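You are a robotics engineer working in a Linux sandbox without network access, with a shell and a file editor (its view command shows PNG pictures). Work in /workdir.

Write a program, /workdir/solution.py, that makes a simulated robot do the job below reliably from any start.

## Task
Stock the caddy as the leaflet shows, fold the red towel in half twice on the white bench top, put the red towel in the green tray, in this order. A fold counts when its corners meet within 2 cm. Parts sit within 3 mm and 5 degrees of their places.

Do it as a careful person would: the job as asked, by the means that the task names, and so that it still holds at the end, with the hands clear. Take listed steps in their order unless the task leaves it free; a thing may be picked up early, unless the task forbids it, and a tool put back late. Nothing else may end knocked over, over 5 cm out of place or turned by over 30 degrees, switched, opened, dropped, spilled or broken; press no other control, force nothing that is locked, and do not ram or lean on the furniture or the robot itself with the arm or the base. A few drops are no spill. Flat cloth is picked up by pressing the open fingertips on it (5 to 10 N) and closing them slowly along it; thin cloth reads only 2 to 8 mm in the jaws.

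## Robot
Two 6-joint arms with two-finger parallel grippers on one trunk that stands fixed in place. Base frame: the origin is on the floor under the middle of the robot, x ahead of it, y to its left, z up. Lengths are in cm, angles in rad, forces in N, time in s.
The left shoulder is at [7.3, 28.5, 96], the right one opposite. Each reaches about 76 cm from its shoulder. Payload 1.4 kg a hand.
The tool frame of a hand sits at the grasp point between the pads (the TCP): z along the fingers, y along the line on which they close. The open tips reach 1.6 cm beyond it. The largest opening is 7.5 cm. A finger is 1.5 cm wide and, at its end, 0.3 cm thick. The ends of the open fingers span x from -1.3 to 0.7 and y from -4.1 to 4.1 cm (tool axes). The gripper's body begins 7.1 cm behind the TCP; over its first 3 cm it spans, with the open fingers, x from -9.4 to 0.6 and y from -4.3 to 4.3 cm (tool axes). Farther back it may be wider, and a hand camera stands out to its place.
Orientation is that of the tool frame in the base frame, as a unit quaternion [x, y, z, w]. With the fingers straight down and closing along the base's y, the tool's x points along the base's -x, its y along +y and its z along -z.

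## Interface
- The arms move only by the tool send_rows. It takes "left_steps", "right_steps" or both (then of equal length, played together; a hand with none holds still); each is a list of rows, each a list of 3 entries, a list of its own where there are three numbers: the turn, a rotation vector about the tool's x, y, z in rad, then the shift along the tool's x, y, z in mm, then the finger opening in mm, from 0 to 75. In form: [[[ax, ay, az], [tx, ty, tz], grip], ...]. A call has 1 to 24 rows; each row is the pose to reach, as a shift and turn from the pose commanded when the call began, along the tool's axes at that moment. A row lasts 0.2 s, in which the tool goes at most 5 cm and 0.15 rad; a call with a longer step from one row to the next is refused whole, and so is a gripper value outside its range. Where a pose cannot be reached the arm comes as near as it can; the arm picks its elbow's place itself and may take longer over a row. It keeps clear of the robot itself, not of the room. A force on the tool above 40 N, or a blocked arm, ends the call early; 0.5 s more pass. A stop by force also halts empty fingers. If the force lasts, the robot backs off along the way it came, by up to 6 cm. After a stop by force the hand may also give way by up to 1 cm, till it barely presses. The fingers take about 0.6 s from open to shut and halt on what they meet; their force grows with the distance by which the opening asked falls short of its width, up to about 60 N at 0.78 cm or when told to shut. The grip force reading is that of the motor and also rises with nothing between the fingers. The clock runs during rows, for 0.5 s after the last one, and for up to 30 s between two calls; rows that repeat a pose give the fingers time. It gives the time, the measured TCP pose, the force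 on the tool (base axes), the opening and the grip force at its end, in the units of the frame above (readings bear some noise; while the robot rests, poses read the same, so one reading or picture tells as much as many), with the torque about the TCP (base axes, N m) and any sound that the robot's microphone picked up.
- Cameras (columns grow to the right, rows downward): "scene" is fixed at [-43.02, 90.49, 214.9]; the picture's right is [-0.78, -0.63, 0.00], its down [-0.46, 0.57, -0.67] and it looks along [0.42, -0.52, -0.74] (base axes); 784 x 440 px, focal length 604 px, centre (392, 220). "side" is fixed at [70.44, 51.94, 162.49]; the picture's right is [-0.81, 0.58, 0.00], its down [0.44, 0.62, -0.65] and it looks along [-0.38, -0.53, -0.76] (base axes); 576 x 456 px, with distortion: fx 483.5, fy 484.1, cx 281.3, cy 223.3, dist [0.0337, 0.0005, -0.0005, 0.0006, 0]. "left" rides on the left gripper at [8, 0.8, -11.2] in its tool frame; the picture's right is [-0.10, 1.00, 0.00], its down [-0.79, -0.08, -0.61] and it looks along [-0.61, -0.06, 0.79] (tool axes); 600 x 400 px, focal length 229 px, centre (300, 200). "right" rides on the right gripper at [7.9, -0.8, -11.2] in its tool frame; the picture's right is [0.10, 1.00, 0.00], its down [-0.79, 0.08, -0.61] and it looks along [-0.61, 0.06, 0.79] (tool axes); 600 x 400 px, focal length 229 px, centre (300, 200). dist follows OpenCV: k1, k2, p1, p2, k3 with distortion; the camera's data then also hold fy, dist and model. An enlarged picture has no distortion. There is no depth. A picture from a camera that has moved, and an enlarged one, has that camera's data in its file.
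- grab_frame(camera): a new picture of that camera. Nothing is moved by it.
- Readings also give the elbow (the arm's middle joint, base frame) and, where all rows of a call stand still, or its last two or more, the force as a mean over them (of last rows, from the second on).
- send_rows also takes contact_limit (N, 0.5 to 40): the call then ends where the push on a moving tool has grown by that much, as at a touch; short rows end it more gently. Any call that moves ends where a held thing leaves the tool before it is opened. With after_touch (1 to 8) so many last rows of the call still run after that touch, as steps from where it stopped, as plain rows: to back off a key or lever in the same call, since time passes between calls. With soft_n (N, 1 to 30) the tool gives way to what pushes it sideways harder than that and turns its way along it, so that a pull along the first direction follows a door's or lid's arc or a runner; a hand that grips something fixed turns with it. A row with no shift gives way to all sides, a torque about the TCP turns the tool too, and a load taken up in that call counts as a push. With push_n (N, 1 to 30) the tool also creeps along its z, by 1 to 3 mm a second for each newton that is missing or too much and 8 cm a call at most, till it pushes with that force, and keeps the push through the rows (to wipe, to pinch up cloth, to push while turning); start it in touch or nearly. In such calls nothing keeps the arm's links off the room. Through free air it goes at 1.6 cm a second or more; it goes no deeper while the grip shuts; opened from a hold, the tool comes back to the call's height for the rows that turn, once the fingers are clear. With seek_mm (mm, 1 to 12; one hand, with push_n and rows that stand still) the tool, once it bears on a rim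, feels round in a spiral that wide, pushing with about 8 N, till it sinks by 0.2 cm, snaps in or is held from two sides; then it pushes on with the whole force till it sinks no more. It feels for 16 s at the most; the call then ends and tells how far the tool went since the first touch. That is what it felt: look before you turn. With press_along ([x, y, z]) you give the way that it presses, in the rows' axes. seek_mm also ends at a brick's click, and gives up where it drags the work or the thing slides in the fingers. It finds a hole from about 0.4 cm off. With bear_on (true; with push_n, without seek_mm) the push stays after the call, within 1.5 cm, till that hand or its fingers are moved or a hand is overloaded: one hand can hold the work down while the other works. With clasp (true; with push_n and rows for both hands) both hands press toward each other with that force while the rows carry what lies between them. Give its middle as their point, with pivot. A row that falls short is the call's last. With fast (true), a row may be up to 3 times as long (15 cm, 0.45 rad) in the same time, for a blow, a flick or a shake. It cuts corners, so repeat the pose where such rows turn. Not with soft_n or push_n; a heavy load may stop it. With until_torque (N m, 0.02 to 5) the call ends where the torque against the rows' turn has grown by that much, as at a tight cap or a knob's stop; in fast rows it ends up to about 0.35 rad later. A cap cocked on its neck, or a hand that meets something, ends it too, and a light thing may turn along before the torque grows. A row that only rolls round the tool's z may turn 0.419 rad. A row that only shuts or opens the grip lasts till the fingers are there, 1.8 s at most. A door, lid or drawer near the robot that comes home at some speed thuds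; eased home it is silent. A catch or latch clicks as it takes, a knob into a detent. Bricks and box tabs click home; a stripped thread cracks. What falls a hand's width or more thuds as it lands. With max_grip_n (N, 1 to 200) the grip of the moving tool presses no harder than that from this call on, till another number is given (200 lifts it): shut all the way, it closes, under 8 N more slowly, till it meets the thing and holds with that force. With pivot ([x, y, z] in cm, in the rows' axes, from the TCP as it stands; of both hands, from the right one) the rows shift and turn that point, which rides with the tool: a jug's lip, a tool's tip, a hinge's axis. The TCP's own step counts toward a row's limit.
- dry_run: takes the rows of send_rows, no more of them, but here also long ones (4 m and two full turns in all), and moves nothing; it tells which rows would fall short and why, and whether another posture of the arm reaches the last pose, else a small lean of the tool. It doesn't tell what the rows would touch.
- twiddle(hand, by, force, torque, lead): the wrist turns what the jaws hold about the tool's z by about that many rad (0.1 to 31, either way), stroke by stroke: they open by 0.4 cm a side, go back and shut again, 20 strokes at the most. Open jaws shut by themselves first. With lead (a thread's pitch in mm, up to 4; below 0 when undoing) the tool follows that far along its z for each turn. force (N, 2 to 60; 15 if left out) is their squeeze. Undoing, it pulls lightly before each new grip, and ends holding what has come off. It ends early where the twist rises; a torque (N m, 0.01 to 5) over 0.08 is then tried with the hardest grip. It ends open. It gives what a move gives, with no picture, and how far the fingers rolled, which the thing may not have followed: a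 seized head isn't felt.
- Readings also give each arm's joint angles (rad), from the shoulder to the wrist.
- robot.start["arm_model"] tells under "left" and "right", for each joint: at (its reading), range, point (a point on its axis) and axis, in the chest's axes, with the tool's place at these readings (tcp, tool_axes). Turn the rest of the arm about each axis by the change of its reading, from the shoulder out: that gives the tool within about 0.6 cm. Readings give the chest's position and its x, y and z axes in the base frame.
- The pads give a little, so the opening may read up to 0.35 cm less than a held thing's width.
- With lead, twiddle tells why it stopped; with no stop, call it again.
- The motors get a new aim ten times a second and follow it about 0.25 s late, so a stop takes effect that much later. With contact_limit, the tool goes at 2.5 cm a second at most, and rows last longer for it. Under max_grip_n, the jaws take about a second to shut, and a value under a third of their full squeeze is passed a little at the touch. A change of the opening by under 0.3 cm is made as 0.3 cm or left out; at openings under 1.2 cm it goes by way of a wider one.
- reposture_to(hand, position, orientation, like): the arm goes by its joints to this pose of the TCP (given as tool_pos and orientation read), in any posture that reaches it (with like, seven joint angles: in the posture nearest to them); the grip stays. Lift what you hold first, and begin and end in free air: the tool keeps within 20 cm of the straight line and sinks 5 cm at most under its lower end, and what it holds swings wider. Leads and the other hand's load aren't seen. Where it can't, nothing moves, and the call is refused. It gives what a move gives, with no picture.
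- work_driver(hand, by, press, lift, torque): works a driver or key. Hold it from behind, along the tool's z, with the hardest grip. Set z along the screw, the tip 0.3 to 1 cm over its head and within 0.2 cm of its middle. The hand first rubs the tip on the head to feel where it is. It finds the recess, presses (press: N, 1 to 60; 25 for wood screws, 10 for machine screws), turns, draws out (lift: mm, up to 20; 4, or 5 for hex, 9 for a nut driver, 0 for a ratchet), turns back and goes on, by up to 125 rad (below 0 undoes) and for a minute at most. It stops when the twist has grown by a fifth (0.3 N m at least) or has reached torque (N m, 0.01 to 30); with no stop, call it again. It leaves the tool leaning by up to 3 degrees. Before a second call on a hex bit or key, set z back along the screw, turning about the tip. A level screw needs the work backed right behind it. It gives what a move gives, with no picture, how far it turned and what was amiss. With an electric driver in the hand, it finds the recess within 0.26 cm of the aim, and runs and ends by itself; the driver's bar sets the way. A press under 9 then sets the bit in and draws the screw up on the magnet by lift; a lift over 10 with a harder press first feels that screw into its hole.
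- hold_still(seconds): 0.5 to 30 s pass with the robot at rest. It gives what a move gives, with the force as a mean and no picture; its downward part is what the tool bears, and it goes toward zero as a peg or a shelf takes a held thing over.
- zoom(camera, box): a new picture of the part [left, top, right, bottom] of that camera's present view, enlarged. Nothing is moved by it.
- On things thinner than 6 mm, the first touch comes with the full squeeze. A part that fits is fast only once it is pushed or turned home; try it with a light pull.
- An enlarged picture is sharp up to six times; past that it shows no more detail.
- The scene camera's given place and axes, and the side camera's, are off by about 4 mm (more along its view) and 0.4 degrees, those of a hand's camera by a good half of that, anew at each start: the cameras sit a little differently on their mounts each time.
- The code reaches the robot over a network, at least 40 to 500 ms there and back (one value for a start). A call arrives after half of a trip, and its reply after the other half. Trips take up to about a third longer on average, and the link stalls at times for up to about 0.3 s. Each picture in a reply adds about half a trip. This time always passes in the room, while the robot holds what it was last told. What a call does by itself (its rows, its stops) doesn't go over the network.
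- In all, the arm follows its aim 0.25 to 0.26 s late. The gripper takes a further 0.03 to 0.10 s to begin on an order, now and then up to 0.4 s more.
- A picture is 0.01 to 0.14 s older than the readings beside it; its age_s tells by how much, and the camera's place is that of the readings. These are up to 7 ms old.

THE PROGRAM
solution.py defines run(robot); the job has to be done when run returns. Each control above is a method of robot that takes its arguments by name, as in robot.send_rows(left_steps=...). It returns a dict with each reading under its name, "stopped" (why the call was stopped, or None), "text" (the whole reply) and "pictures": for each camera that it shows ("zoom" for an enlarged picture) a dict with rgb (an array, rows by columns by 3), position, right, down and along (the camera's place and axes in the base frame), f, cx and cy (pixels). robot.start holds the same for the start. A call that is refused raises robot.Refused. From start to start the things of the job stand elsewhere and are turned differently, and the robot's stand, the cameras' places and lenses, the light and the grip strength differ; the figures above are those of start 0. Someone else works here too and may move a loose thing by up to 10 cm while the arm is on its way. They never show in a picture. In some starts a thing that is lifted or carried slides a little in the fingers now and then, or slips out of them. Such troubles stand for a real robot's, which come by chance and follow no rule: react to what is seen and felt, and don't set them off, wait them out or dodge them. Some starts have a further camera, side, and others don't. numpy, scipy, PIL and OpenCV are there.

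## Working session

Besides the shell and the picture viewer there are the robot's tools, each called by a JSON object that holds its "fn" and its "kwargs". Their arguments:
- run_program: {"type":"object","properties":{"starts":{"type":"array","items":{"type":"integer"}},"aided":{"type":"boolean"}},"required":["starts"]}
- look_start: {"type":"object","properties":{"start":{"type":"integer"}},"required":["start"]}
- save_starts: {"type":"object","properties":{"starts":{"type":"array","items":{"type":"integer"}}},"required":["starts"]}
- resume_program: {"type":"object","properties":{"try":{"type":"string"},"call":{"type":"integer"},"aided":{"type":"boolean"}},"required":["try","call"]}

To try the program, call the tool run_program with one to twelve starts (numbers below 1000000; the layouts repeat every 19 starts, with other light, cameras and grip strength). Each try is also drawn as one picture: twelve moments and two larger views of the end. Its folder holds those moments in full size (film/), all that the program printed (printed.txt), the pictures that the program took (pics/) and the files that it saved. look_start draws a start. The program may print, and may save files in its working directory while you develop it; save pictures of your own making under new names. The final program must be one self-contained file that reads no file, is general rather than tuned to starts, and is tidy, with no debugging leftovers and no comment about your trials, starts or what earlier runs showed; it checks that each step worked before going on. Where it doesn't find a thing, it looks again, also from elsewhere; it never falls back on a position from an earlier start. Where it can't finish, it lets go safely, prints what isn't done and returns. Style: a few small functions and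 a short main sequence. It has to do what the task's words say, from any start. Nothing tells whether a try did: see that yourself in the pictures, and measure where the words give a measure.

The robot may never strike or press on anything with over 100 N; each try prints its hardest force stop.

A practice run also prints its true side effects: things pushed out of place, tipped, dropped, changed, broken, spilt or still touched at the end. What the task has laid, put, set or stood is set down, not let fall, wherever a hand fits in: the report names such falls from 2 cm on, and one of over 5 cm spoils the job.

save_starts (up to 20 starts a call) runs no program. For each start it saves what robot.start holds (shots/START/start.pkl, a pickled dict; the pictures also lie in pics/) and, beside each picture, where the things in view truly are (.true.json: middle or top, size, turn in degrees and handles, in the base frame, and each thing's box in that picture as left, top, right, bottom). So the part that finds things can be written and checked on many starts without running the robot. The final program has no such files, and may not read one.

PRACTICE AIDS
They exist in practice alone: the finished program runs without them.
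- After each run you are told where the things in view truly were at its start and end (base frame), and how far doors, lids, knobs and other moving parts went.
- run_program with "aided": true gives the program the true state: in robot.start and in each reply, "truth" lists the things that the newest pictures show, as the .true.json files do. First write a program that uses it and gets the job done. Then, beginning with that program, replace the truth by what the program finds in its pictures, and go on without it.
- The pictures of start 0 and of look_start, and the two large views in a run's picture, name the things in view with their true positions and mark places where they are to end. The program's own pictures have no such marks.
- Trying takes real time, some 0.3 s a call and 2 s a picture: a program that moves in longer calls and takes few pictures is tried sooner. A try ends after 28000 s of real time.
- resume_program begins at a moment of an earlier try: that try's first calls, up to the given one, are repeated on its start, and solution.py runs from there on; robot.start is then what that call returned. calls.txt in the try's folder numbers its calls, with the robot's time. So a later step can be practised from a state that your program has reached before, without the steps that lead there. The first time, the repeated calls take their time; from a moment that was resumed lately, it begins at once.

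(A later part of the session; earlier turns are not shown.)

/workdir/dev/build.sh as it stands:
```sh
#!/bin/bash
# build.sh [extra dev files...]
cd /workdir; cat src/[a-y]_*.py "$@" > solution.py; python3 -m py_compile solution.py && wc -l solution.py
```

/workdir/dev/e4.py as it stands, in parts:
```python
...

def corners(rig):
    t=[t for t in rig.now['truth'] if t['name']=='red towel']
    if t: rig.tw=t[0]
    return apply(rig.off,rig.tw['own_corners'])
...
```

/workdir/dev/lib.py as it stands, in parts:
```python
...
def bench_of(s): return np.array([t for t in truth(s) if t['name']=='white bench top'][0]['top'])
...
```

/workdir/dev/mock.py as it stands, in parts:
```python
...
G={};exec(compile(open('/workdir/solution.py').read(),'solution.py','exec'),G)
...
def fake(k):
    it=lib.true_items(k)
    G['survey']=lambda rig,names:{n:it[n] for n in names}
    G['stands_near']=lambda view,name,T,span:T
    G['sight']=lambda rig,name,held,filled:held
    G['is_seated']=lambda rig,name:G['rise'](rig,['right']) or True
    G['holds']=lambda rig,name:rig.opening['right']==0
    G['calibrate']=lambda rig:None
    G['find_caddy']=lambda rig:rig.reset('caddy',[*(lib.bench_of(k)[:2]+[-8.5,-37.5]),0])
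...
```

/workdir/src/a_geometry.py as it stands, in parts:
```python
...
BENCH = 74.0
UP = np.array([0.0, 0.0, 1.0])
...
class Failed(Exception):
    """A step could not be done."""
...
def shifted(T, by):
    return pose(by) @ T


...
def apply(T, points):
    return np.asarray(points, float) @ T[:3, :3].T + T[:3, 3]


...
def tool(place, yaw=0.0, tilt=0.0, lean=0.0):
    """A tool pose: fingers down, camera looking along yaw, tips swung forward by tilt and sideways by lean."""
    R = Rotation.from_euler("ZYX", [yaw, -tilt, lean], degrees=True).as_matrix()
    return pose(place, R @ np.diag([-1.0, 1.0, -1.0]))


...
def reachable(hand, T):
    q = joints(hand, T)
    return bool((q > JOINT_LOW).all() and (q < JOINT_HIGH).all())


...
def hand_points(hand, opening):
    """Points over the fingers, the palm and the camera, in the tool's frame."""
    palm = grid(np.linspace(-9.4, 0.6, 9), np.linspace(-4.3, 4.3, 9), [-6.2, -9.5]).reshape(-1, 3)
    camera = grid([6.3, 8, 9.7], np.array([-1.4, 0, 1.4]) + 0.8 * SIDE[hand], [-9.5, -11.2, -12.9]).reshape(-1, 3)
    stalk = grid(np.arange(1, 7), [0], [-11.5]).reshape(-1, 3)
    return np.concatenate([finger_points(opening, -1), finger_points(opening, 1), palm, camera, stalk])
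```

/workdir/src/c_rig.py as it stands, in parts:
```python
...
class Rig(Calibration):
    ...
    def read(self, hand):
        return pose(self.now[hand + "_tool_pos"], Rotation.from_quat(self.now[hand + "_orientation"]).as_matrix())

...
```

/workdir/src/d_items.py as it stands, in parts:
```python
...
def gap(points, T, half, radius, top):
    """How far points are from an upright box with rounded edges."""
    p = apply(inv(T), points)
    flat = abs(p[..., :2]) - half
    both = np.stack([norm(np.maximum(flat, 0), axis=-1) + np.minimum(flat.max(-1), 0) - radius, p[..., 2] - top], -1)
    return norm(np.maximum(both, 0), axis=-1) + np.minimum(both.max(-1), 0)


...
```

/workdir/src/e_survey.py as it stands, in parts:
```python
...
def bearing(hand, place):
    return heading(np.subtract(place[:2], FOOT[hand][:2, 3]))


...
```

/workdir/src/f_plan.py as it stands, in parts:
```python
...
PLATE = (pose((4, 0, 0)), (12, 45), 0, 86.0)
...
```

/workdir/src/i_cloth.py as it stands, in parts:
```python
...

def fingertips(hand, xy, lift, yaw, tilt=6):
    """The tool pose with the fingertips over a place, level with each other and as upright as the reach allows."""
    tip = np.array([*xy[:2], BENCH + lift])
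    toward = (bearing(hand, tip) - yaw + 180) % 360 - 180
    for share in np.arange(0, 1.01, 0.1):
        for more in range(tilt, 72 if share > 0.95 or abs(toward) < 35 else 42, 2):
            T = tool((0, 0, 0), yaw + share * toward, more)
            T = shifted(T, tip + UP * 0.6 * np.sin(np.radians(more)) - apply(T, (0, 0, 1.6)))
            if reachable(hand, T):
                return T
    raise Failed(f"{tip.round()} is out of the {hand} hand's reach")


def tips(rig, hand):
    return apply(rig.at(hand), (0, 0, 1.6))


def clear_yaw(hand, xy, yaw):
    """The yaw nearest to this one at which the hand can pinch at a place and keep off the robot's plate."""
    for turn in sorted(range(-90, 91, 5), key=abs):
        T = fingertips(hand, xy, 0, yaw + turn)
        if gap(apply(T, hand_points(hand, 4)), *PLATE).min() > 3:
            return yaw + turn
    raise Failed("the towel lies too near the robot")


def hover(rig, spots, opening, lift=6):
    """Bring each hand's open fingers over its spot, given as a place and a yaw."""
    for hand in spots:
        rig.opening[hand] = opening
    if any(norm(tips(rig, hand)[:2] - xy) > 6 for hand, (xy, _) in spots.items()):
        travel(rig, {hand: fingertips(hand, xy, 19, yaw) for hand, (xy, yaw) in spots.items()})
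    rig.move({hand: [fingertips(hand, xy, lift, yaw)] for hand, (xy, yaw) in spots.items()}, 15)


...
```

```bash
cd /workdir && python3 - <<'E'
s=open('src/i_cloth.py').read()
a=s.index('def fingertips(');b=s.index('def tips(')
s=s[:a]+'''def fingertips(hand, xy, lift, yaw):
    """The tool pose with the fingertips level over a place, as upright as the reach and the robot's plate allow."""
    tip = np.array([*xy[:2], BENCH + lift])
    toward = (bearing(hand, tip) - yaw + 180) % 360 - 180
    for share in np.arange(0, 1.01, 0.1):
        for tilt in sorted(range(-16, 72 if abs(toward) * (1 - share) < 35 else 42, 2), key=lambda tilt: abs(tilt - 6)):
            T = tool((0, 0, 0), yaw + share * toward, tilt)
            T = shifted(T, tip + UP * 0.6 * abs(np.sin(np.radians(tilt))) - apply(T, (0, 0, 1.6)))
            if reachable(hand, T) and gap(apply(T, hand_points(hand, 4)), *PLATE).min() > 2.5:
                return T
    raise Failed(f"{tip.round()} is out of the {hand} hand's reach")


'''+s[b:]
a=s.index('def clear_yaw(');b=s.index('def hover(')
s=s[:a]+s[b:]
open('src/i_cloth.py','w').write(s)
s=open('dev/e4.py').read()
s=s.replace("def corners(rig):","def clear_yaw(h,xy,yaw): return yaw\ndef corners(rig):")
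open('dev/e4.py','w').write(s)
s=open('dev/mock.py').read()
s=s.replace("    G['calibrate']=","""    c0=G.setdefault('c0',G['corners']);B=lib.bench_of(k);x0=max(B[0]-33,27);y=B[1]
    def corners(rig):
        C=c0(rig);t=rig.tag
        if t in('flat1','over2','lift2'): return np.array([(x0,y+20,74),(x0+28,y+20,74),(x0+28,y-20,74),(x0,y-20,74)])
        if t in('half','near','above','fold1 held','fold1','over3'): return np.array([(x0,y+20,74),(x0,y+20,74),(x0,y-20,74),(x0,y-20,74)])
        if t in('fold2','over4','end'): return np.array([(x0,y-20,74)]*4)
        return C
    G['corners']=corners;G['stock_caddy']=lambda rig:None
    G['calibrate']=""")
open('dev/mock.py','w').write(s)
E
dev/build.sh dev/xlog.py dev/tab.py dev/e4.py && cd dev && time python3 mock.py "[18,2,0,7,15,1,13,9,12,4,16,11]" | cut -c1-220 | grep -v "F1 0\|F2 0\|pinch \|STOCKED"
```

```text
1205 solution.py
[0 0 p0] layout 18 {'in0': 1.4, 'p1': 'diag', 'f2': 'F3', 't': 'T5'} [0. 0.]
[5 0 p4] dry left ['text'] 
[17 0 p6] dry right ['text'] 
[130 2 p53] END 0.0 tray [34.6 43. ]
[0 0 p0] layout 2 {'in0': 1.4, 'p1': 'hem', 'f2': 'F3', 't': 'T3'} [0. 0.]
[135 2 p53] END 0.0 tray [54.6 48. ]
[0 0 p0] layout 0 {'in0': 1.4, 'p1': 'diag', 'f2': 'F1', 't': 'T3'} [0. 0.]
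[127 1 p53] END 0.0 tray [39.6 33. ]
[0 0 p0] layout 7 {'in0': 1.8, 'p1': 'diag', 'f2': 'F4', 't': 'T5'} [0. 0.]
[5 0 p4] dry left ['text'] 
[16 0 p6] dry right ['text'] 
[125 1 p53] END 0.0 tray [39.6 43. ]
[0 0 p0] layout 15 {'in0': 1.8, 'p1': 'diag', 'f2': 'F4', 't': 'T4'} [0. 0.]
[127 1 p53] END 0.0 tray [49.6 33. ]
[0 0 p0] layout 1 {'in0': 1.8, 'p1': 'diag', 'f2': 'F2', 't': 'T3'} [0. 0.]
[128 1 p53] END 0.0 tray [39.6 48. ]
[0 0 p0] layout 13 {'in0': 1.8, 'p1': 'diag', 'f2': 'F2', 't': 'T3'} [0. 0.]
[129 1 p53] END 0.0 tray [39.6 43. ]
[0 0 p0] layout 9 {'in0': 1.8, 'p1': 'diag', 'f2': 'F2', 't': 'T6'} [0. 0.]
[128 1 p53] END 0.0 tray [49.6 43. ]
[0 0 p0] layout 12 {'in0': 1.4, 'p1': 'diag', 'f2': 'F1', 't': 'T3'} [0. 0.]
[129 1 p53] END 0.0 tray [49.6 43. ]
[0 0 p0] layout 4 {'in0': 1.4, 'p1': 'diag', 'f2': 'F1', 't': 'T4'} [0. 0.]
[126 1 p53] END 0.0 tray [44.6 38. ]
[0 0 p0] layout 16 {'in0': 1.4, 'p1': 'diag', 'f2': 'F1', 't': 'T4'} [0. 0.]
[5 0 p4] dry left ['text'] 
[16 0 p6] dry right ['text'] 
[127 1 p53] END 0.0 tray [39.6 43. ]
[0 0 p0] layout 11 {'in0': 1.8, 'p1': 'hem', 'f2': 'F4', 't': 'T6'} [0. 0.]
[128 1 p53] END 0.0 tray [44.6 38. ]
===== 18
===== 2
===== 0
===== 7
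===== 15
===== 1
===== 13
===== 9
===== 12
===== 4
===== 16
===== 11
real	0m17.230s
user	0m15.856s
sys	0m1.588s
```

{"fn": "run_program", "kwargs": {"starts": [18,2,0,7,15,1,13,9,12,4,14,11], "aided": true}}

```text
start 18: the program ran to its end; ended at 355 s after 214 calls; force stops 1, the hardest at 44 N; side effects: none; picture: runs/006_start18/film.png
truly, at the start (base frame, cm): signal horn middle [35.5, -13.9, 80.2], turned 36.0 degrees; sun lotion bottle middle [28.3, -29.0, 80.0], turned -43.0 degrees; sting spray can middle [19.9, -27.5, 79.4], turned 101.0 degrees; lesson wax block middle [21.9, -47.6, 76.7], turned -13.0 degrees; lesson wax block middle [39.0, -49.3, 76.7], turned -134.0 degrees; face zinc stick middle [25.2, -20.4, 77.5], turned 116.0 degrees; face zinc stick middle [23.0, -56.3, 77.5], turned -60.0 degrees; face zinc stick middle [28.0, -41.5, 77.5], turned 35.0 degrees; face zinc stick middle [21.7, -15.3, 77.5], turned 23.0 degrees; red towel middle [34.1, 9.0, 75.9], its own corners [[22.1, 9.0, 74.3], [36.6, 13.9, 74.3], [48.4, 10.4, 76.9], [27.1, -5.3, 74.3]], 34% lying open; white bench top top [51.6, 7.0, 74.0], turned -90.0 degrees; green tray top [34.6, 43.0, 74.4], turned -90.0 degrees; lesson caddy middle [43.1, -30.5, 75.5], turned -90.0 degrees
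truly, at the end (base frame, cm): signal horn middle [29.6, -10.6, 76.0], turned 84.0 degrees; sun lotion bottle middle [28.3, -29.0, 80.0], turned -43.0 degrees; sting spray can middle [19.9, -27.5, 79.4], turned 101.0 degrees; lesson wax block middle [21.9, -47.6, 76.7], turned -13.0 degrees; lesson wax block middle [39.0, -49.3, 76.7], turned -134.0 degrees; face zinc stick middle [25.2, -20.4, 77.5], turned 116.0 degrees; face zinc stick middle [23.0, -56.3, 77.5], turned -60.0 degrees; face zinc stick middle [28.0, -41.5, 77.5], turned 35.0 degrees; face zinc stick middle [21.7, -15.3, 77.5], turned 23.0 degrees; red towel middle [39.4, 39.8, 76.9], its own corners [[33.5, 51.2, 74.7], [43.8, 53.0, 75.4], [45.1, 41.8, 77.4], [43.1, 39.7, 75.3]], 27% lying open; white bench top top [51.6, 7.0, 74.0], turned -90.0 degrees; green tray top [34.6, 43.0, 74.4], turned -90.0 degrees; green tray middle [34.6, 43.0, 76.0], turned -90.0 degrees; lesson caddy middle [43.1, -30.5, 75.5], turned -90.0 degrees

start 2: the program ran to its end; ended at 404 s after 230 calls; force stops 0; side effects: kit zinc blue on the floor; picture: runs/006_start2/film.png
truly, at the start (base frame, cm): signal horn middle [48.0, -41.0, 80.2], turned -2.0 degrees; sun lotion bottle middle [49.1, -34.8, 80.0], turned -102.0 degrees; sting spray can middle [47.1, -13.6, 79.4], turned 85.0 degrees; lesson wax block middle [39.2, -48.1, 76.7], turned -73.0 degrees; lesson wax block middle [39.2, -31.9, 76.7], turned -6.0 degrees; face zinc stick middle [62.1, -49.0, 77.5], turned -98.0 degrees; face zinc stick middle [55.6, -39.8, 77.5], turned -78.0 degrees; face zinc stick middle [45.9, -5.2, 77.5], turned 143.0 degrees; face zinc stick middle [49.4, -23.3, 77.5], turned 12.0 degrees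; red towel middle [55.2, 14.5, 75.9], its own corners [[46.8, 23.9, 74.3], [59.9, 18.4, 74.3], [68.4, 6.9, 76.8], [41.1, 3.7, 74.3]], 37% lying open; white bench top top [71.6, 12.0, 74.0], turned -90.0 degrees; green tray top [54.6, 48.0, 74.4], turned -90.0 degrees
truly, at the end (base frame, cm): signal horn middle [48.0, -41.0, 80.2], turned -2.0 degrees; sun lotion bottle middle [49.1, -34.8, 80.0], turned -102.0 degrees; sting spray can middle [62.7, -21.7, 78.5], turned 165.0 degrees; lesson wax block middle [39.2, -48.1, 76.7], turned -73.0 degrees; lesson wax block middle [39.2, -31.9, 76.7], turned -6.0 degrees; face zinc stick middle [62.1, -49.0, 77.5], turned -98.0 degrees; face zinc stick middle [55.6, -39.8, 77.5], turned -78.0 degrees; face zinc stick middle [-9.0, -33.9, 1.3], turned 28.0 degrees; face zinc stick middle [48.6, -26.8, 75.3], turned -12.0 degrees; red towel middle [60.4, 46.7, 76.4], its own corners [[57.1, 44.7, 74.6], [64.2, 43.2, 74.7], [66.5, 41.8, 75.4], [66.8, 39.8, 74.7]], 21% lying open; white bench top top [71.6, 12.0, 74.0], turned -90.0 degrees; green tray top [54.6, 48.0, 74.4], turned -90.0 degrees; green tray middle [54.6, 48.0, 76.0], turned -90.0 degrees

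start 0: the program ran to its end; ended at 325 s after 224 calls; force stops 0; side effects: none; picture: runs/006_start0/film.png
truly, at the start (base frame, cm): signal horn middle [30.0, -32.8, 80.2], turned 179.0 degrees; sun lotion bottle middle [25.6, -50.3, 80.0], turned -160.0 degrees; sting spray can middle [26.9, -41.4, 79.4], turned -7.0 degrees; lesson wax block middle [27.7, -61.5, 76.7], turned -65.0 degrees; lesson wax block middle [34.0, -41.8, 76.7], turned 98.0 degrees; face zinc stick middle [46.4, -61.5, 77.5], turned 45.0 degrees; face zinc stick middle [42.3, -55.6, 77.5], turned -101.0 degrees; face zinc stick middle [32.7, -23.3, 77.5], turned 30.0 degrees; face zinc stick middle [28.1, -11.9, 77.5], turned -30.0 degrees; red towel middle [45.8, -2.7, 75.9], its own corners [[34.5, 2.8, 74.3], [49.3, 1.8, 74.3], [60.0, -5.6, 77.5], [35.0, -15.9, 74.3]], 35% lying open; white bench top top [56.6, -3.0, 74.0], turned -90.0 degrees; green tray top [39.6, 33.0, 74.4], turned -90.0 degrees; green tray middle [39.6, 33.0, 76.0], turned -90.0 degrees; lesson caddy middle [48.1, -40.5, 75.5], turned -90.0 degrees
truly, at the end (base frame, cm): signal horn middle [30.0, -32.8, 80.2], turned 179.0 degrees; sun lotion bottle middle [25.6, -50.3, 80.0], turned -160.0 degrees; sting spray can middle [40.3, -35.4, 82.4], turned 29.0 degrees; lesson wax block middle [27.7, -61.5, 76.7], turned -65.0 degrees; lesson wax block middle [34.0, -41.8, 76.7], turned 98.0 degrees; face zinc stick middle [46.4, -61.5, 77.5], turned 45.0 degrees; face zinc stick middle [42.3, -55.6, 77.5], turned -101.0 degrees; face zinc stick middle [22.6, -27.9, 75.3], turned -175.0 degrees; face zinc stick middle [21.9, -12.6, 77.5], turned -17.0 degrees; red towel middle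 [41.3, 31.3, 76.7], its own corners [[51.1, 25.0, 74.7], [39.4, 32.3, 80.0], [45.6, 34.2, 74.7], [46.1, 22.9, 74.7]], 21% lying open; white bench top top [56.6, -3.0, 74.0], turned -90.0 degrees; green tray top [39.6, 33.0, 74.4], turned -90.0 degrees; green tray middle [39.6, 33.0, 76.0], turned -90.0 degrees; lesson caddy middle [48.1, -40.5, 75.5], turned -90.0 degrees

start 7: the program ran to its end; ended at 841 s after 522 calls; force stops 0; side effects: none; picture: runs/006_start7/film.png
truly, at the start (base frame, cm): signal horn middle [27.5, -32.1, 80.2], turned -82.0 degrees; sun lotion bottle middle [25.0, -56.0, 80.0], turned 168.0 degrees; sting spray can middle [32.9, -12.7, 79.4], turned 54.0 degrees; lesson wax block middle [43.5, -47.1, 76.7], turned 180.0 degrees; lesson wax block middle [29.0, -45.0, 76.7], turned -90.0 degrees; face zinc stick middle [38.2, -56.7, 77.5], turned -64.0 degrees; face zinc stick middle [42.7, -10.5, 77.5], turned 8.0 degrees; face zinc stick middle [32.9, -36.7, 77.5], turned -6.0 degrees; face zinc stick middle [34.0, -31.5, 77.5], turned -72.0 degrees; red towel middle [37.6, 8.1, 75.9], its own corners [[25.4, 10.2, 74.3], [39.5, 13.5, 74.3], [51.8, 11.1, 76.9], [32.7, -7.9, 74.3]], 35% lying open; white bench top top [56.6, 7.0, 74.0], turned -90.0 degrees; green tray top [39.6, 43.0, 74.4], turned -90.0 degrees; lesson caddy middle [48.1, -30.5, 75.5], turned -90.0 degrees
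truly, at the end (base frame, cm): signal horn middle [54.0, -23.6, 81.0], turned -62.0 degrees; sun lotion bottle middle [54.0, -30.6, 80.8], turned -103.0 degrees; sting spray can middle [54.2, -37.5, 80.2], turned 14.0 degrees; lesson wax block middle [47.9, -25.4, 77.5], turned 90.0 degrees; lesson wax block middle [48.0, -35.5, 77.5], turned -90.0 degrees; face zinc stick middle [35.0, -26.5, 75.3], turned 90.0 degrees; face zinc stick middle [42.2, -27.9, 78.3], turned 27.0 degrees; face zinc stick middle [42.2, -33.1, 78.3], turned 54.0 degrees; face zinc stick middle [42.2, -38.6, 78.3], turned -122.0 degrees; red towel middle [44.7, 39.3, 76.3], its own corners [[49.9, 34.6, 79.3], [46.5, 35.2, 79.2], [47.3, 36.8, 74.7], [47.9, 36.2, 76.2]], 20% lying open; white bench top top [56.6, 7.0, 74.0], turned -90.0 degrees; green tray top [39.6, 43.0, 74.4], turned -90.0 degrees; green tray middle [39.6, 43.0, 76.0], turned -90.0 degrees; lesson caddy middle [48.1, -30.5, 75.5], turned -90.0 degrees

start 15: the program ran to its end; ended at 318 s after 235 calls; force stops 0; side effects: none; picture: runs/006_start15/film.png
truly, at the start (base frame, cm): signal horn middle [57.0, -63.2, 80.2], turned -17.0 degrees; sun lotion bottle middle [35.2, -32.7, 80.0], turned -14.0 degrees; sting spray can middle [35.6, -14.5, 79.4], turned 152.0 degrees; lesson wax block middle [36.3, -60.8, 76.7], turned 34.0 degrees; lesson wax block middle [36.0, -50.8, 76.7], turned 144.0 degrees; face zinc stick middle [39.8, -26.4, 77.5], turned 78.0 degrees; face zinc stick middle [45.7, -47.6, 77.5], turned -92.0 degrees; face zinc stick middle [54.3, -21.0, 77.5], turned 85.0 degrees; face zinc stick middle [38.8, -39.4, 77.5], turned 140.0 degrees; red towel middle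 [53.0, 1.1, 75.9], its own corners [[43.6, 9.2, 74.3], [57.8, 4.8, 74.5], [66.7, -5.2, 76.5], [40.0, -9.5, 74.3]], 36% lying open; white bench top top [66.6, -3.0, 74.0], turned -90.0 degrees; green tray top [49.6, 33.0, 74.4], turned -90.0 degrees; lesson caddy middle [58.1, -40.5, 75.5], turned -90.0 degrees
truly, at the end (base frame, cm): signal horn middle [57.0, -63.2, 80.2], turned -17.0 degrees; sun lotion bottle middle [33.4, -32.5, 80.0], turned -14.0 degrees; sting spray can middle [42.4, -34.1, 75.8], turned 69.0 degrees; lesson wax block middle [36.3, -60.8, 76.7], turned 34.0 degrees; lesson wax block middle [36.0, -50.8, 76.7], turned 144.0 degrees; face zinc stick middle [39.8, -26.4, 77.5], turned 78.0 degrees; face zinc stick middle [45.7, -47.6, 77.5], turned -92.0 degrees; face zinc stick middle [54.3, -21.0, 77.5], turned 85.0 degrees; face zinc stick middle [38.8, -39.4, 77.5], turned 140.0 degrees; red towel middle [53.2, 31.4, 76.5], its own corners [[57.3, 31.8, 74.7], [57.6, 22.8, 74.7], [57.8, 31.9, 75.3], [59.8, 29.3, 74.6]], 22% lying open; white bench top top [66.6, -3.0, 74.0], turned -90.0 degrees; green tray top [49.6, 33.0, 74.4], turned -90.0 degrees; green tray middle [49.6, 33.0, 76.0], turned -90.0 degrees; lesson caddy middle [58.1, -40.5, 75.5], turned -90.0 degrees

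start 1: the program ran to its end; ended at 503 s after 336 calls; force stops 0; side effects: none; picture: runs/006_start1/film.png
truly, at the start (base frame, cm): signal horn middle [31.9, -45.5, 80.2], turned -39.0 degrees; sun lotion bottle middle [21.0, -13.1, 80.0], turned 42.0 degrees; sting spray can middle [34.0, -18.1, 79.4], turned -81.0 degrees; lesson wax block middle [27.1, -26.3, 76.7], turned 146.0 degrees; lesson wax block middle [41.7, -40.7, 76.7], turned 179.0 degrees; face zinc stick middle [33.5, -11.1, 77.5], turned -97.0 degrees; face zinc stick middle [28.3, -39.0, 77.5], turned -172.0 degrees; face zinc stick middle [27.7, -13.0, 77.5], turned -64.0 degrees; face zinc stick middle [35.7, -31.1, 77.5], turned -92.0 degrees; red towel middle [42.1, 13.9, 75.9], its own corners [[30.0, 15.1, 74.3], [43.8, 19.6, 74.3], [55.7, 18.1, 77.5], [38.6, -2.9, 74.3]], 35% lying open; white bench top top [56.6, 12.0, 74.0], turned -90.0 degrees; green tray top [39.6, 48.0, 74.4], turned -90.0 degrees; lesson caddy middle [48.1, -25.5, 75.5], turned -90.0 degrees
truly, at the end (base frame, cm): signal horn middle [54.1, -18.6, 81.0], turned 42.0 degrees; sun lotion bottle middle [54.2, -25.4, 80.8], turned 82.0 degrees; sting spray can middle [54.2, -32.5, 80.2], turned -101.0 degrees; lesson wax block middle [48.0, -20.5, 77.5], turned 90.0 degrees; lesson wax block middle [47.9, -30.6, 77.5], turned 90.0 degrees; face zinc stick middle [42.2, -17.4, 78.3], turned -87.0 degrees; face zinc stick middle [42.2, -22.7, 78.3], turned -62.0 degrees; face zinc stick middle [42.1, -28.1, 78.3], turned -64.0 degrees; face zinc stick middle [42.1, -33.7, 78.3], turned -101.0 degrees; red towel middle [35.1, 13.6, 74.4], its own corners [[18.4, 30.1, 74.2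], [44.0, 36.7, 74.8], [53.6, -3.6, 74.3], [25.3, -9.8, 74.3]], 95% lying open; white bench top top [56.6, 12.0, 74.0], turned -90.0 degrees; green tray top [39.6, 48.0, 74.4], turned -90.0 degrees; lesson caddy middle [48.1, -25.5, 75.5], turned -90.0 degrees; green tray middle [39.6, 48.0, 76.0], turned -90.0 degrees

start 13: the program ran to its end; ended at 579 s after 426 calls; force stops 0; side effects: none; picture: runs/006_start13/film.png
truly, at the start (base frame, cm): signal horn middle [28.4, -21.9, 80.2], turned 80.0 degrees; sun lotion bottle middle [40.6, -50.0, 80.0], turned 112.0 degrees; sting spray can middle [23.3, -49.1, 79.4], turned 105.0 degrees; lesson wax block middle [32.1, -54.2, 76.7], turned -138.0 degrees; lesson wax block middle [33.5, -30.5, 76.7], turned -112.0 degrees; face zinc stick middle [34.5, -19.9, 77.5], turned -171.0 degrees; face zinc stick middle [34.4, -43.9, 77.5], turned -170.0 degrees; face zinc stick middle [49.9, -11.2, 77.5], turned 149.0 degrees; face zinc stick middle [33.0, -13.4, 77.5], turned -106.0 degrees; red towel middle [43.4, 8.2, 75.9], its own corners [[35.5, 17.6, 74.3], [48.5, 12.0, 74.4], [56.2, 0.2, 77.5], [28.7, -2.1, 74.3]], 37% lying open; white bench top top [56.6, 7.0, 74.0], turned -90.0 degrees; green tray top [39.6, 43.0, 74.4], turned -90.0 degrees; lesson caddy middle [48.1, -30.5, 75.5], turned -90.0 degrees; leaflet middle [75.2, -34.3, 87.3], turned -96.0 degrees
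truly, at the end (base frame, cm): signal horn middle [54.0, -23.6, 81.0], turned 99.0 degrees; sun lotion bottle middle [54.2, -30.6, 80.8], turned 91.0 degrees; sting spray can middle [54.2, -37.6, 80.2], turned 175.0 degrees; lesson wax block middle [48.0, -25.4, 77.5], turned 90.0 degrees; lesson wax block middle [48.0, -35.6, 77.5], turned 90.0 degrees; face zinc stick middle [42.1, -22.5, 78.3], turned -140.0 degrees; face zinc stick middle [42.2, -27.8, 78.3], turned -90.0 degrees; face zinc stick middle [42.2, -33.2, 78.3], turned 179.0 degrees; face zinc stick middle [42.2, -38.5, 78.3], turned -146.0 degrees; red towel middle [43.3, 40.4, 76.5], its own corners [[53.4, 35.9, 76.1], [43.8, 32.7, 75.3], [34.6, 38.1, 74.7], [50.8, 36.8, 75.3]], 23% lying open; white bench top top [56.6, 7.0, 74.0], turned -90.0 degrees; green tray top [39.6, 43.0, 74.4], turned -90.0 degrees; green tray middle [39.6, 43.0, 76.0], turned -90.0 degrees; lesson caddy middle [48.1, -30.5, 75.5], turned -90.0 degrees

start 9: the program ran to its end; ended at 319 s after 223 calls; force stops 0; side effects: kit zinc pink on the floor; picture: runs/006_start9/film.png
truly, at the start (base frame, cm): signal horn middle [38.7, -54.1, 80.2], turned -73.0 degrees; sun lotion bottle middle [44.3, -31.6, 80.0], turned -82.0 degrees; sting spray can middle [50.0, -12.8, 79.4], turned 165.0 degrees; lesson wax block middle [41.9, -38.0, 76.7], turned 168.0 degrees; lesson wax block middle [31.9, -51.6, 76.7], turned 93.0 degrees; face zinc stick middle [36.2, -12.0, 77.5], turned -86.0 degrees; face zinc stick middle [34.7, -39.4, 77.5], turned 97.0 degrees; face zinc stick middle [35.2, -21.0, 77.5], turned -105.0 degrees; face zinc stick middle [44.3, -44.9, 77.5], turned 17.0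 degrees; red towel middle [56.5, 1.9, 75.9], its own corners [[45.3, 7.5, 74.3], [59.9, 6.4, 74.3], [71.1, -0.8, 76.7], [46.1, -11.1, 74.9]], 34% lying open; white bench top top [66.6, 7.0, 74.0], turned -90.0 degrees; green tray top [49.6, 43.0, 74.4], turned -90.0 degrees
truly, at the end (base frame, cm): signal horn middle [38.7, -54.1, 80.2], turned -73.0 degrees; sun lotion bottle middle [44.3, -31.6, 80.0], turned -82.0 degrees; sting spray can middle [39.5, -27.1, 75.8], turned 89.0 degrees; lesson wax block middle [41.9, -38.0, 76.7], turned 168.0 degrees; lesson wax block middle [31.9, -51.6, 76.7], turned 93.0 degrees; face zinc stick middle [24.0, -10.8, 1.3], turned 170.0 degrees; face zinc stick middle [34.7, -39.4, 77.5], turned 97.0 degrees; face zinc stick middle [35.2, -21.0, 77.5], turned -105.0 degrees; face zinc stick middle [44.3, -44.9, 77.5], turned 17.0 degrees; red towel middle [53.4, 40.0, 76.3], its own corners [[63.7, 36.5, 79.2], [61.4, 36.6, 74.7], [61.3, 42.8, 74.7], [59.8, 35.3, 76.4]], 21% lying open; white bench top top [66.6, 7.0, 74.0], turned -90.0 degrees; green tray top [49.6, 43.0, 74.4], turned -90.0 degrees; green tray middle [49.6, 43.0, 76.0], turned -90.0 degrees; lesson caddy middle [58.1, -30.5, 75.5], turned -90.0 degrees

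start 12: the program ran to its end; ended at 320 s after 230 calls; force stops 0; side effects: kit zinc green on the floor; picture: runs/006_start12/film.png
truly, at the start (base frame, cm): signal horn middle [42.2, -22.7, 80.2], turned -140.0 degrees; sun lotion bottle middle [35.0, -12.1, 80.0], turned -17.0 degrees; sting spray can middle [42.6, -30.6, 79.4], turned -157.0 degrees; lesson wax block middle [45.6, -51.7, 76.7], turned 0.0 degrees; lesson wax block middle [40.3, -58.3, 76.7], turned -18.0 degrees; face zinc stick middle [35.9, -35.8, 77.5], turned -29.0 degrees; face zinc stick middle [35.3, -28.2, 77.5], turned 68.0 degrees; face zinc stick middle [50.8, -46.2, 77.5], turned 177.0 degrees; face zinc stick middle [37.1, -48.0, 77.5], turned -131.0 degrees; red towel middle [45.8, 10.5, 75.9], its own corners [[37.5, 19.6, 74.3], [50.9, 14.3, 74.5], [59.2, 3.1, 76.4], [32.0, -0.1, 74.3]], 37% lying open; white bench top top [66.6, 7.0, 74.0], turned -90.0 degrees; green tray top [49.6, 43.0, 74.4], turned -90.0 degrees; lesson caddy middle [58.1, -30.5, 75.5], turned -90.0 degrees
truly, at the end (base frame, cm): signal horn middle [42.2, -22.7, 80.2], turned -140.0 degrees; sun lotion bottle middle [7.2, -18.7, 6.8], turned 122.0 degrees; sting spray can middle [41.0, -26.3, 75.8], turned -101.0 degrees; lesson wax block middle [45.6, -51.7, 76.7], turned 0.0 degrees; lesson wax block middle [40.3, -58.3, 76.7], turned -18.0 degrees; face zinc stick middle [35.9, -35.8, 77.5], turned -29.0 degrees; face zinc stick middle [84.2, -72.7, 1.3], turned -89.0 degrees; face zinc stick middle [50.8, -46.2, 77.5], turned 177.0 degrees; face zinc stick middle [37.1, -48.0, 77.5], turned -131.0 degrees; red towel middle [52.6, 40.0, 76.9], its own corners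 [[56.9, 32.7, 75.4], [55.1, 43.9, 78.4], [48.0, 42.9, 74.6], [59.9, 34.3, 76.0]], 19% lying open; white bench top top [66.6, 7.0, 74.0], turned -90.0 degrees; green tray top [49.6, 43.0, 74.4], turned -90.0 degrees; green tray middle [49.6, 43.0, 76.0], turned -90.0 degrees; lesson caddy middle [58.1, -30.5, 75.5], turned -90.0 degrees

start 4: the program ran to its end; ended at 536 s after 466 calls; force stops 0; side effects: none; picture: runs/006_start4/film.png
truly, at the start (base frame, cm): signal horn middle [37.5, -29.0, 80.2], turned -42.0 degrees; sun lotion bottle middle [36.4, -40.8, 80.0], turned -85.0 degrees; sting spray can middle [29.6, -12.5, 79.4], turned 164.0 degrees; lesson wax block middle [28.7, -48.3, 76.7], turned -90.0 degrees; lesson wax block middle [37.2, -52.1, 76.7], turned -45.0 degrees; face zinc stick middle [29.3, -36.3, 77.5], turned -22.0 degrees; face zinc stick middle [34.3, -62.0, 77.5], turned -163.0 degrees; face zinc stick middle [34.5, -21.0, 77.5], turned 174.0 degrees; face zinc stick middle [30.7, -29.6, 77.5], turned 35.0 degrees; red towel middle [44.9, 2.6, 76.0], its own corners [[33.6, 6.7, 74.3], [48.0, 7.5, 74.3], [59.5, 2.5, 76.8], [36.6, -12.5, 74.3]], 35% lying open; white bench top top [61.6, 2.0, 74.0], turned -90.0 degrees; green tray top [44.6, 38.0, 74.4], turned -90.0 degrees; lesson caddy middle [53.1, -35.5, 75.5], turned -90.0 degrees
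truly, at the end (base frame, cm): signal horn middle [59.1, -28.5, 81.0], turned 18.0 degrees; sun lotion bottle middle [59.2, -35.6, 80.8], turned -75.0 degrees; sting spray can middle [59.1, -42.4, 80.2], turned 114.0 degrees; lesson wax block middle [53.0, -30.4, 77.5], turned -90.0 degrees; lesson wax block middle [53.0, -40.6, 77.5], turned -90.0 degrees; face zinc stick middle [29.3, -36.3, 77.5], turned -22.0 degrees; face zinc stick middle [34.3, -62.0, 77.5], turned -163.0 degrees; face zinc stick middle [47.1, -38.1, 78.3], turned 83.0 degrees; face zinc stick middle [47.0, -43.6, 78.3], turned 16.0 degrees; red towel middle [46.5, 35.5, 76.4], its own corners [[58.4, 31.5, 74.7], [45.9, 38.5, 78.3], [50.6, 36.3, 74.7], [53.8, 30.7, 74.9]], 21% lying open; white bench top top [61.6, 2.0, 74.0], turned -90.0 degrees; green tray top [44.6, 38.0, 74.4], turned -90.0 degrees; green tray middle [44.6, 38.0, 76.0], turned -90.0 degrees; lesson caddy middle [53.1, -35.5, 75.5], turned -90.0 degrees

start 14: the program ran to its end; ended at 317 s after 228 calls; force stops 0; side effects: none; picture: runs/006_start14/film.png
truly, at the start (base frame, cm): signal horn middle [43.3, -12.6, 80.2], turned -166.0 degrees; sun lotion bottle middle [63.1, -47.1, 80.0], turned -152.0 degrees; sting spray can middle [32.6, -24.3, 79.4], turned -164.0 degrees; lesson wax block middle [37.0, -44.2, 76.7], turned 133.0 degrees; lesson wax block middle [43.4, -34.7, 76.7], turned -57.0 degrees; face zinc stick middle [39.0, -52.4, 77.5], turned 159.0 degrees; face zinc stick middle [43.8, -57.8, 77.5], turned -163.0 degrees; face zinc stick middle [36.6, -15.2, 77.5], turned 141.0 degrees; face zinc stick middle [38.9, -26.7, 77.5], turned -63.0 degrees; red towel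 middle [49.7, 10.8, 75.9], its own corners [[39.4, 17.3, 74.3], [53.8, 15.2, 74.3], [64.1, 7.6, 76.7], [38.7, -1.4, 74.3]], 34% lying open; white bench top top [66.6, 7.0, 74.0], turned -90.0 degrees; green tray top [49.6, 43.0, 74.4], turned -90.0 degrees
truly, at the end (base frame, cm): signal horn middle [34.9, -18.1, 76.0], turned 93.0 degrees; sun lotion bottle middle [63.1, -47.1, 80.0], turned -152.0 degrees; sting spray can middle [45.3, -30.0, 77.1], turned -108.0 degrees; lesson wax block middle [37.0, -44.2, 76.7], turned 133.0 degrees; lesson wax block middle [43.4, -34.7, 76.7], turned -56.0 degrees; face zinc stick middle [39.0, -52.4, 77.5], turned 159.0 degrees; face zinc stick middle [43.8, -57.8, 77.5], turned -163.0 degrees; face zinc stick middle [38.5, -23.4, 75.3], turned 137.0 degrees; face zinc stick middle [38.9, -26.7, 77.5], turned -63.0 degrees; red towel middle [53.3, 41.1, 76.5], its own corners [[60.5, 34.4, 74.7], [57.0, 45.2, 81.4], [43.2, 37.6, 74.8], [54.6, 35.6, 75.6]], 21% lying open; white bench top top [66.6, 7.0, 74.0], turned -90.0 degrees; green tray top [49.6, 43.0, 74.4], turned -90.0 degrees; green tray middle [49.6, 43.0, 76.0], turned -90.0 degrees; lesson caddy middle [58.1, -30.5, 75.5], turned -90.0 degrees

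start 11: the program ran to its end; ended at 543 s after 425 calls; force stops 0; side effects: none; picture: runs/006_start11/film.png
truly, at the start (base frame, cm): signal horn middle [51.3, -61.4, 80.2], turned 124.0 degrees; sun lotion bottle middle [44.9, -54.1, 80.0], turned -95.0 degrees; sting spray can middle [38.9, -37.5, 79.4], turned -65.0 degrees; lesson wax block middle [30.8, -56.2, 76.7], turned 23.0 degrees; lesson wax block middle [31.0, -40.0, 76.7], turned 87.0 degrees; face zinc stick middle [31.1, -29.6, 77.5], turned 55.0 degrees; face zinc stick middle [37.1, -17.5, 77.5], turned -105.0 degrees; face zinc stick middle [35.8, -45.1, 77.5], turned -19.0 degrees; face zinc stick middle [33.7, -10.9, 77.5], turned 12.0 degrees; red towel middle [45.1, 5.7, 75.9], its own corners [[33.2, 9.0, 74.3], [47.9, 10.5, 74.3], [59.9, 5.8, 76.2], [37.1, -9.3, 74.3]], 35% lying open; white bench top top [61.6, 2.0, 74.0], turned -90.0 degrees; green tray top [44.6, 38.0, 74.4], turned -90.0 degrees; lesson caddy middle [53.1, -35.5, 75.5], turned -90.0 degrees
truly, at the end (base frame, cm): signal horn middle [59.1, -28.5, 81.0], turned 144.0 degrees; sun lotion bottle middle [59.2, -35.6, 80.8], turned -115.0 degrees; sting spray can middle [59.1, -42.5, 80.2], turned -65.0 degrees; lesson wax block middle [53.0, -30.4, 77.5], turned -90.0 degrees; lesson wax block middle [53.0, -40.4, 77.5], turned -90.0 degrees; face zinc stick middle [31.1, -29.6, 77.5], turned 55.0 degrees; face zinc stick middle [16.6, 2.8, 8.1], turned 134.0 degrees; face zinc stick middle [47.2, -38.2, 78.3], turned -59.0 degrees; face zinc stick middle [47.1, -43.7, 78.3], turned -37.0 degrees; red towel middle [44.4, 33.3, 76.7], its own corners [[58.4, 30.6, 78.3], [57.8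, 31.1, 79.8], [26.7, 30.5, 77.3], [44.9, 24.1, 77.6]], 30% lying open; white bench top top [61.6, 2.0, 74.0], turned -90.0 degrees; green tray top [44.6, 38.0, 74.4], turned -90.0 degrees; green tray middle [44.6, 38.0, 76.0], turned -90.0 degrees; lesson caddy middle [53.1, -35.5, 75.5], turned -90.0 degrees
```

```bash
cd /workdir/runs && for s in 18 2 0 15 9 12 14; do echo "== $s"; sed '/ start w /,$d' 006_start$s/log.txt | cut -c1-210 | grep -v survey | tail -n +2 | head -7; done
```

```text
== 18
[64 111 p16] take spray False 5.3 0.0 moved [ 0.09 -0.15] tilt 7
[88 142 p20] take spray False 5.33 0.2 moved [ 0.12 -0.07] tilt 7
[112 175 p24] take spray False 5.28 0.1 moved [ 0.1  -0.16] tilt 7
[136 209 p28] take spray False 5.28 0.0 moved [ 0.08 -0.06] tilt 7
[144 228 p31] FAILED the spray thing is not in its pocket
== 2
[67 94 p18] take spray True 3.39 40.8 moved [-0.09 -0.02] tilt 42
[72 104 p19]   sight NO CADDY
[72 104 p19] REFIND
[86 132 p23]   sight NO CADDY
[86 132 p23] REFIND
[99 158 p27]   sight NO CADDY
[99 158 p27] REFIND
== 0
[55 97 p16] take spray True 3.38 34.3 moved [ 0.05 -0.14] tilt 21
[60 105 p17]   sight NO CADDY
[60 105 p17] REFIND
[70 124 p21]   sight NO CADDY
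[70 124 p21] REFIND
[80 141 p25]   sight NO CADDY
[80 141 p25] REFIND
== 15
[59 109 p21] take spray True 3.4 35.9 moved [0.16 0.06] tilt 35
[64 117 p22]   sight NO CADDY
[64 117 p22] REFIND
[74 135 p26]   sight NO CADDY
[74 135 p26] REFIND
[83 156 p30]   sight NO CADDY
[83 156 p30] REFIND
== 9
[51 77 p15] take spray True 3.42 36.1 moved [-0.06  0.04] tilt 35
[55 84 p16]   sight NO CADDY
[55 84 p16] REFIND
[66 102 p20]   sight NO CADDY
[66 102 p20] REFIND
[76 121 p24]   sight NO CADDY
[76 121 p24] REFIND
== 12
[57 88 p18] take spray True 3.38 35.6 moved [0.12 0.04] tilt 28
[61 97 p19]   sight NO CADDY
[61 97 p19] REFIND
[71 118 p23]   sight NO CADDY
[71 118 p23] REFIND
[81 138 p27]   sight NO CADDY
[81 138 p27] REFIND
== 14
[55 87 p18] take spray True 3.34 35.8 moved [1.29 0.97] tilt 35
[59 94 p19]   sight NO CADDY
[59 94 p19] REFIND
[70 114 p23]   sight NO CADDY
[70 114 p23] REFIND
[80 133 p27]   sight NO CADDY
[80 133 p27] REFIND
```

```bash
cd /workdir/runs && for s in 1; do echo "== $s"; sed '/ start w /,$d' 006_start$s/log.txt | cut -c1-200 | grep -v survey; done
```

```text
== 1
[38 55 p13] layout 1 {'in0': 1.8, 'p1': 'diag', 'f2': 'F2', 't': 'T3'} [-1.38  0.2 ]
[90 136 p23] take spray True 3.38 36.0 moved [-0.29  0.1 ] tilt 21
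[95 143 p24]   sight  foot [-0.52  0.21 14.99] dheld [ 0.24  0.06 -0.09] 0.6 err [ 0.11 -0.01 -0.06] tilt 0.3 0
[98 149 p25]   sight  foot [0.   0.05 1.87] dheld [-0.03 -0.11  0.02] 0.3 err [ 0.08 -0.04 -0.08] tilt 0.2 1
[104 157 p25]   lower True [-0.06 -0.12  1.51] [0.16 0.05 0.99] [0.04 0.02 0.43] [-0.06 -0.05 -1.14] [-0.07 -0.05 -2.34] 5 true (array([-0.1 ,  0.  , -2.15]), 0)
[108 162 p26]   seated True (array([-0.1 ,  0.  , -2.25]), 0)
[120 179 p27] take lotion True 4.42 36.2 moved [-0.06  0.12] tilt 14
[126 191 p28]   sight  foot [-0.45 -0.3  12.94] dheld [0.56 0.19 0.09] 0.9 err [ 0.16 -0.09  0.64] tilt 1.2 1
[130 198 p29]   sight  foot [ 0.65 -0.01  2.63] dheld [-0.44 -0.17 -0.27] 0.4 err [ 0.1  -0.1   0.03] tilt 0.5 0
[142 212 p29]   lower True [-0.13 -0.05  1.12] [0.   0.05 1.18] [0.34 0.08 0.94] [-0.16 -0.15 -1.33] [-0.09 -0.02 -2.17] 11 true (array([-0.1,  0.1, -2.2]), 0)
[146 217 p30]   seated True (array([-0.1,  0.1, -2.2]), 0)
[158 227 p31] take horn True 3.91 36.6 moved [-0.02 -0.08] tilt 21
[163 236 p32]   sight  foot [-0.21 -0.04 14.38] dheld [0.01 0.22 0.28] 1.7 err [ 0.07 -0.18  0.43] tilt 1.2 2
[167 243 p33]   sight  foot [0.59 0.49 1.85] dheld [-0.48 -0.18  0.33] 3.1 err [ 0.15 -0.04 -0.21] tilt 3.3 2
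[180 265 p33]   lower False [-0.15 -0.06  1.17] [ 0.03 -0.02  1.33] [0.38 0.02 1.03] [-0.04  0.11 -0.49] [ 0.1   0.08 -0.62] 11 true (array([-0.1 ,  0.1 , -0.15]), 6)
[184 272 p34]   sight  foot [-0.05 -0.08  2.23] dheld [ 0.09  0.06 -0.07] 0.9 err [ 0.12 -0.09 -0.12] tilt 1.0 6
[190 285 p34]   lower True [ 0.01 -0.05  1.48] [0.15 0.   1.27] [0.07 0.01 0.68] [ 0.19  0.16 -0.79] [ 0.21  0.19 -2.37] 5 true (array([-0.  ,  0.3 , -2.05]), 4)
[193 292 p35]   seated True (array([-0.2 , -0.1 , -2.25]), 0)
[199 305 p36] take grey False 3.98 0.1 moved [0. 0.] tilt 15
[221 343 p40] take grey True 2.14 36.1 moved [0.4  0.19] tilt 21
[227 356 p41]   sight  foot [ 0.08  0.47 16.26] dheld [ 0.33 -0.11  0.03] 0.5 err [ 0.1  -0.14  0.01] tilt 1.6 1
[231 365 p42]   sight  foot [0.01 0.08 1.89] dheld [-0.02 -0.   -0.  ] 0.4 err [ 0.23 -0.03 -0.06] tilt 0.4 0
[243 391 p42]   lower True [-0.28 -0.06  1.04] [0.15 0.16 1.14] [0.27 0.04 0.79] [ 0.06  0.05 -0.98] [-0.02  0.08 -2.28] 11 true (array([-0.2 , -0.1 , -2.15]), 0)
[247 398 p43]   seated True (array([-0.2 , -0.1 , -2.25]), 0)
[257 416 p44] take teal True 2.16 35.9 moved [-0.05 -0.01] tilt 7
[262 427 p45]   sight  foot [ 0.62 -0.34 16.14] dheld [ 0.08 -0.07 -0.05] 0.2 err [ 0.13  0.04 -0.01] tilt 2.1 2
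[266 438 p46]   sight  foot [-0.25 -0.08  1.91] dheld [-0.04 -0.    0.08] 0.3 err [ 0.17  0.01 -0.04] tilt 0.5 0
[278 466 p46]   lower True [-0.35  0.02  1.04] [ 0.2  -0.02  1.33] [0.18 0.12 0.68] [-0.06 -0.04 -1.04] [ 0.07 -0.01 -2.26] 11 true (array([-0.1 ,  0.  , -2.15]), 0)
[282 473 p47]   seated True (array([-0.1 ,  0.  , -2.25]), 0)
[294 491 p48] take yellow True 2.46 36.0 moved [-0.07 -0.25] tilt 21
[297 496 p49]   sight  foot [ 0.54  0.37 15.67] dheld [-0.22  0.13  0.  ] 2.7 err [0.02 0.   0.11] tilt 3.6 1
[301 504 p50]   sight  foot [-0.25 -0.11  1.92] dheld [-0.08 -0.08 -0.09] 1.7 err [-0.11  0.01  0.17] tilt 1.0 4
[314 527 p50]   lower True [-0.12  0.02  0.92] [-0.16  0.    0.92] [ 0.21 -0.06  0.66] [-0.07 -0.05 -0.99] [-0.13 -0.09 -2.04] 11 true (array([-0.  , -0.1 , -2.15]), 5)
[317 535 p51]   seated True (array([-0.2 , -0.1 , -2.25]), 0)
[329 553 p52] take blue True 2.46 36.4 moved [-0.04  0.22] tilt 21
[333 566 p53]   sight  foot [ 0.18  0.12 15.75] dheld [ 0.1  -0.02 -0.11] 1.4 err [-0.02 -0.23  0.09] tilt 1.8 1
[337 575 p54]   sight  foot [ 0.02 -0.09  2.08] dheld [-0.07 -0.05 -0.02] 0.4 err [ 0.03 -0.28  0.03] tilt 0.3 1
[343 587 p54]   lower True [ 0.01 -0.01  1.53] [-0.03 -0.01  0.88] [0.   0.07 0.32] [-0.09 -0.11 -1.19] [-0.14 -0.13 -2.15] 5 true (array([-0.1 ,  0.1 , -2.15]), 2)
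[347 595 p55]   seated True (array([-0.2 ,  0.1 , -2.25]), 0)
[359 616 p56] take green True 2.46 36.9 moved [0.03 0.2 ] tilt 21
[365 631 p57]   sight  foot [ 0.15 -0.32 15.35] dheld [-0.15  0.05  0.08] 0.6 err [ 0.09 -0.19  0.  ] tilt 1.0 1
[370 641 p58]   sight  foot [-0.11  0.07  1.83] dheld [-0.11  0.04 -0.01] 1.5 err [ 0.05 -0.19 -0.02] tilt 1.1 0
[381 664 p58]   lower False [0.11 0.05 0.59] [-0.28 -0.03  1.22] [0.01 0.06 1.23] [0.5  0.08 0.58] [ 0.33  0.16 -0.06] 10 true (array([0.3 , 0.2 , 0.05]), 1)
[384 674 p59]   sight  foot [ 0.21 -0.02  2.29] dheld [0.07 0.02 0.06] 0.7 err [-0.02 -0.18 -0.06] tilt 0.8 1
[390 685 p59]   lower True [0.12 0.05 1.69] [-0.15 -0.03  0.83] [0.06 0.05 0.34] [-0.04 -0.07 -1.11] [-0.05 -0.09 -2.26] 5 true (array([-0.1 ,  0.1 , -2.15]), 1)
[394 693 p60]   seated True (array([-0.1 ,  0.1 , -2.25]), 0)
[405 710 p61] take pink True 2.46 36.7 moved [ 0.06 -0.19] tilt 21
[408 720 p62]   sight  foot [-0.14 -0.01 15.49] dheld [-0.07  0.09 -0.1 ] 1.0 err [-0.03 -0.25  0.14] tilt 1.6 1
[412 729 p63]   sight  foot [0.01 0.08 1.84] dheld [-0.   -0.02  0.1 ] 0.1 err [ 0.02 -0.23 -0.01] tilt 0.2 1
[418 741 p63]   lower True [0.03 0.03 1.55] [-0.05  0.02  0.89] [0.01 0.07 0.38] [-0.02 -0.14 -1.07] [-0.04 -0.15 -2.23] 5 true (array([-0.1 ,  0.  , -2.15]), 1)
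[422 748 p64]   seated True (array([-0.1 ,  0.  , -2.25]), 0)
[422 748 p64] STOCKED
```

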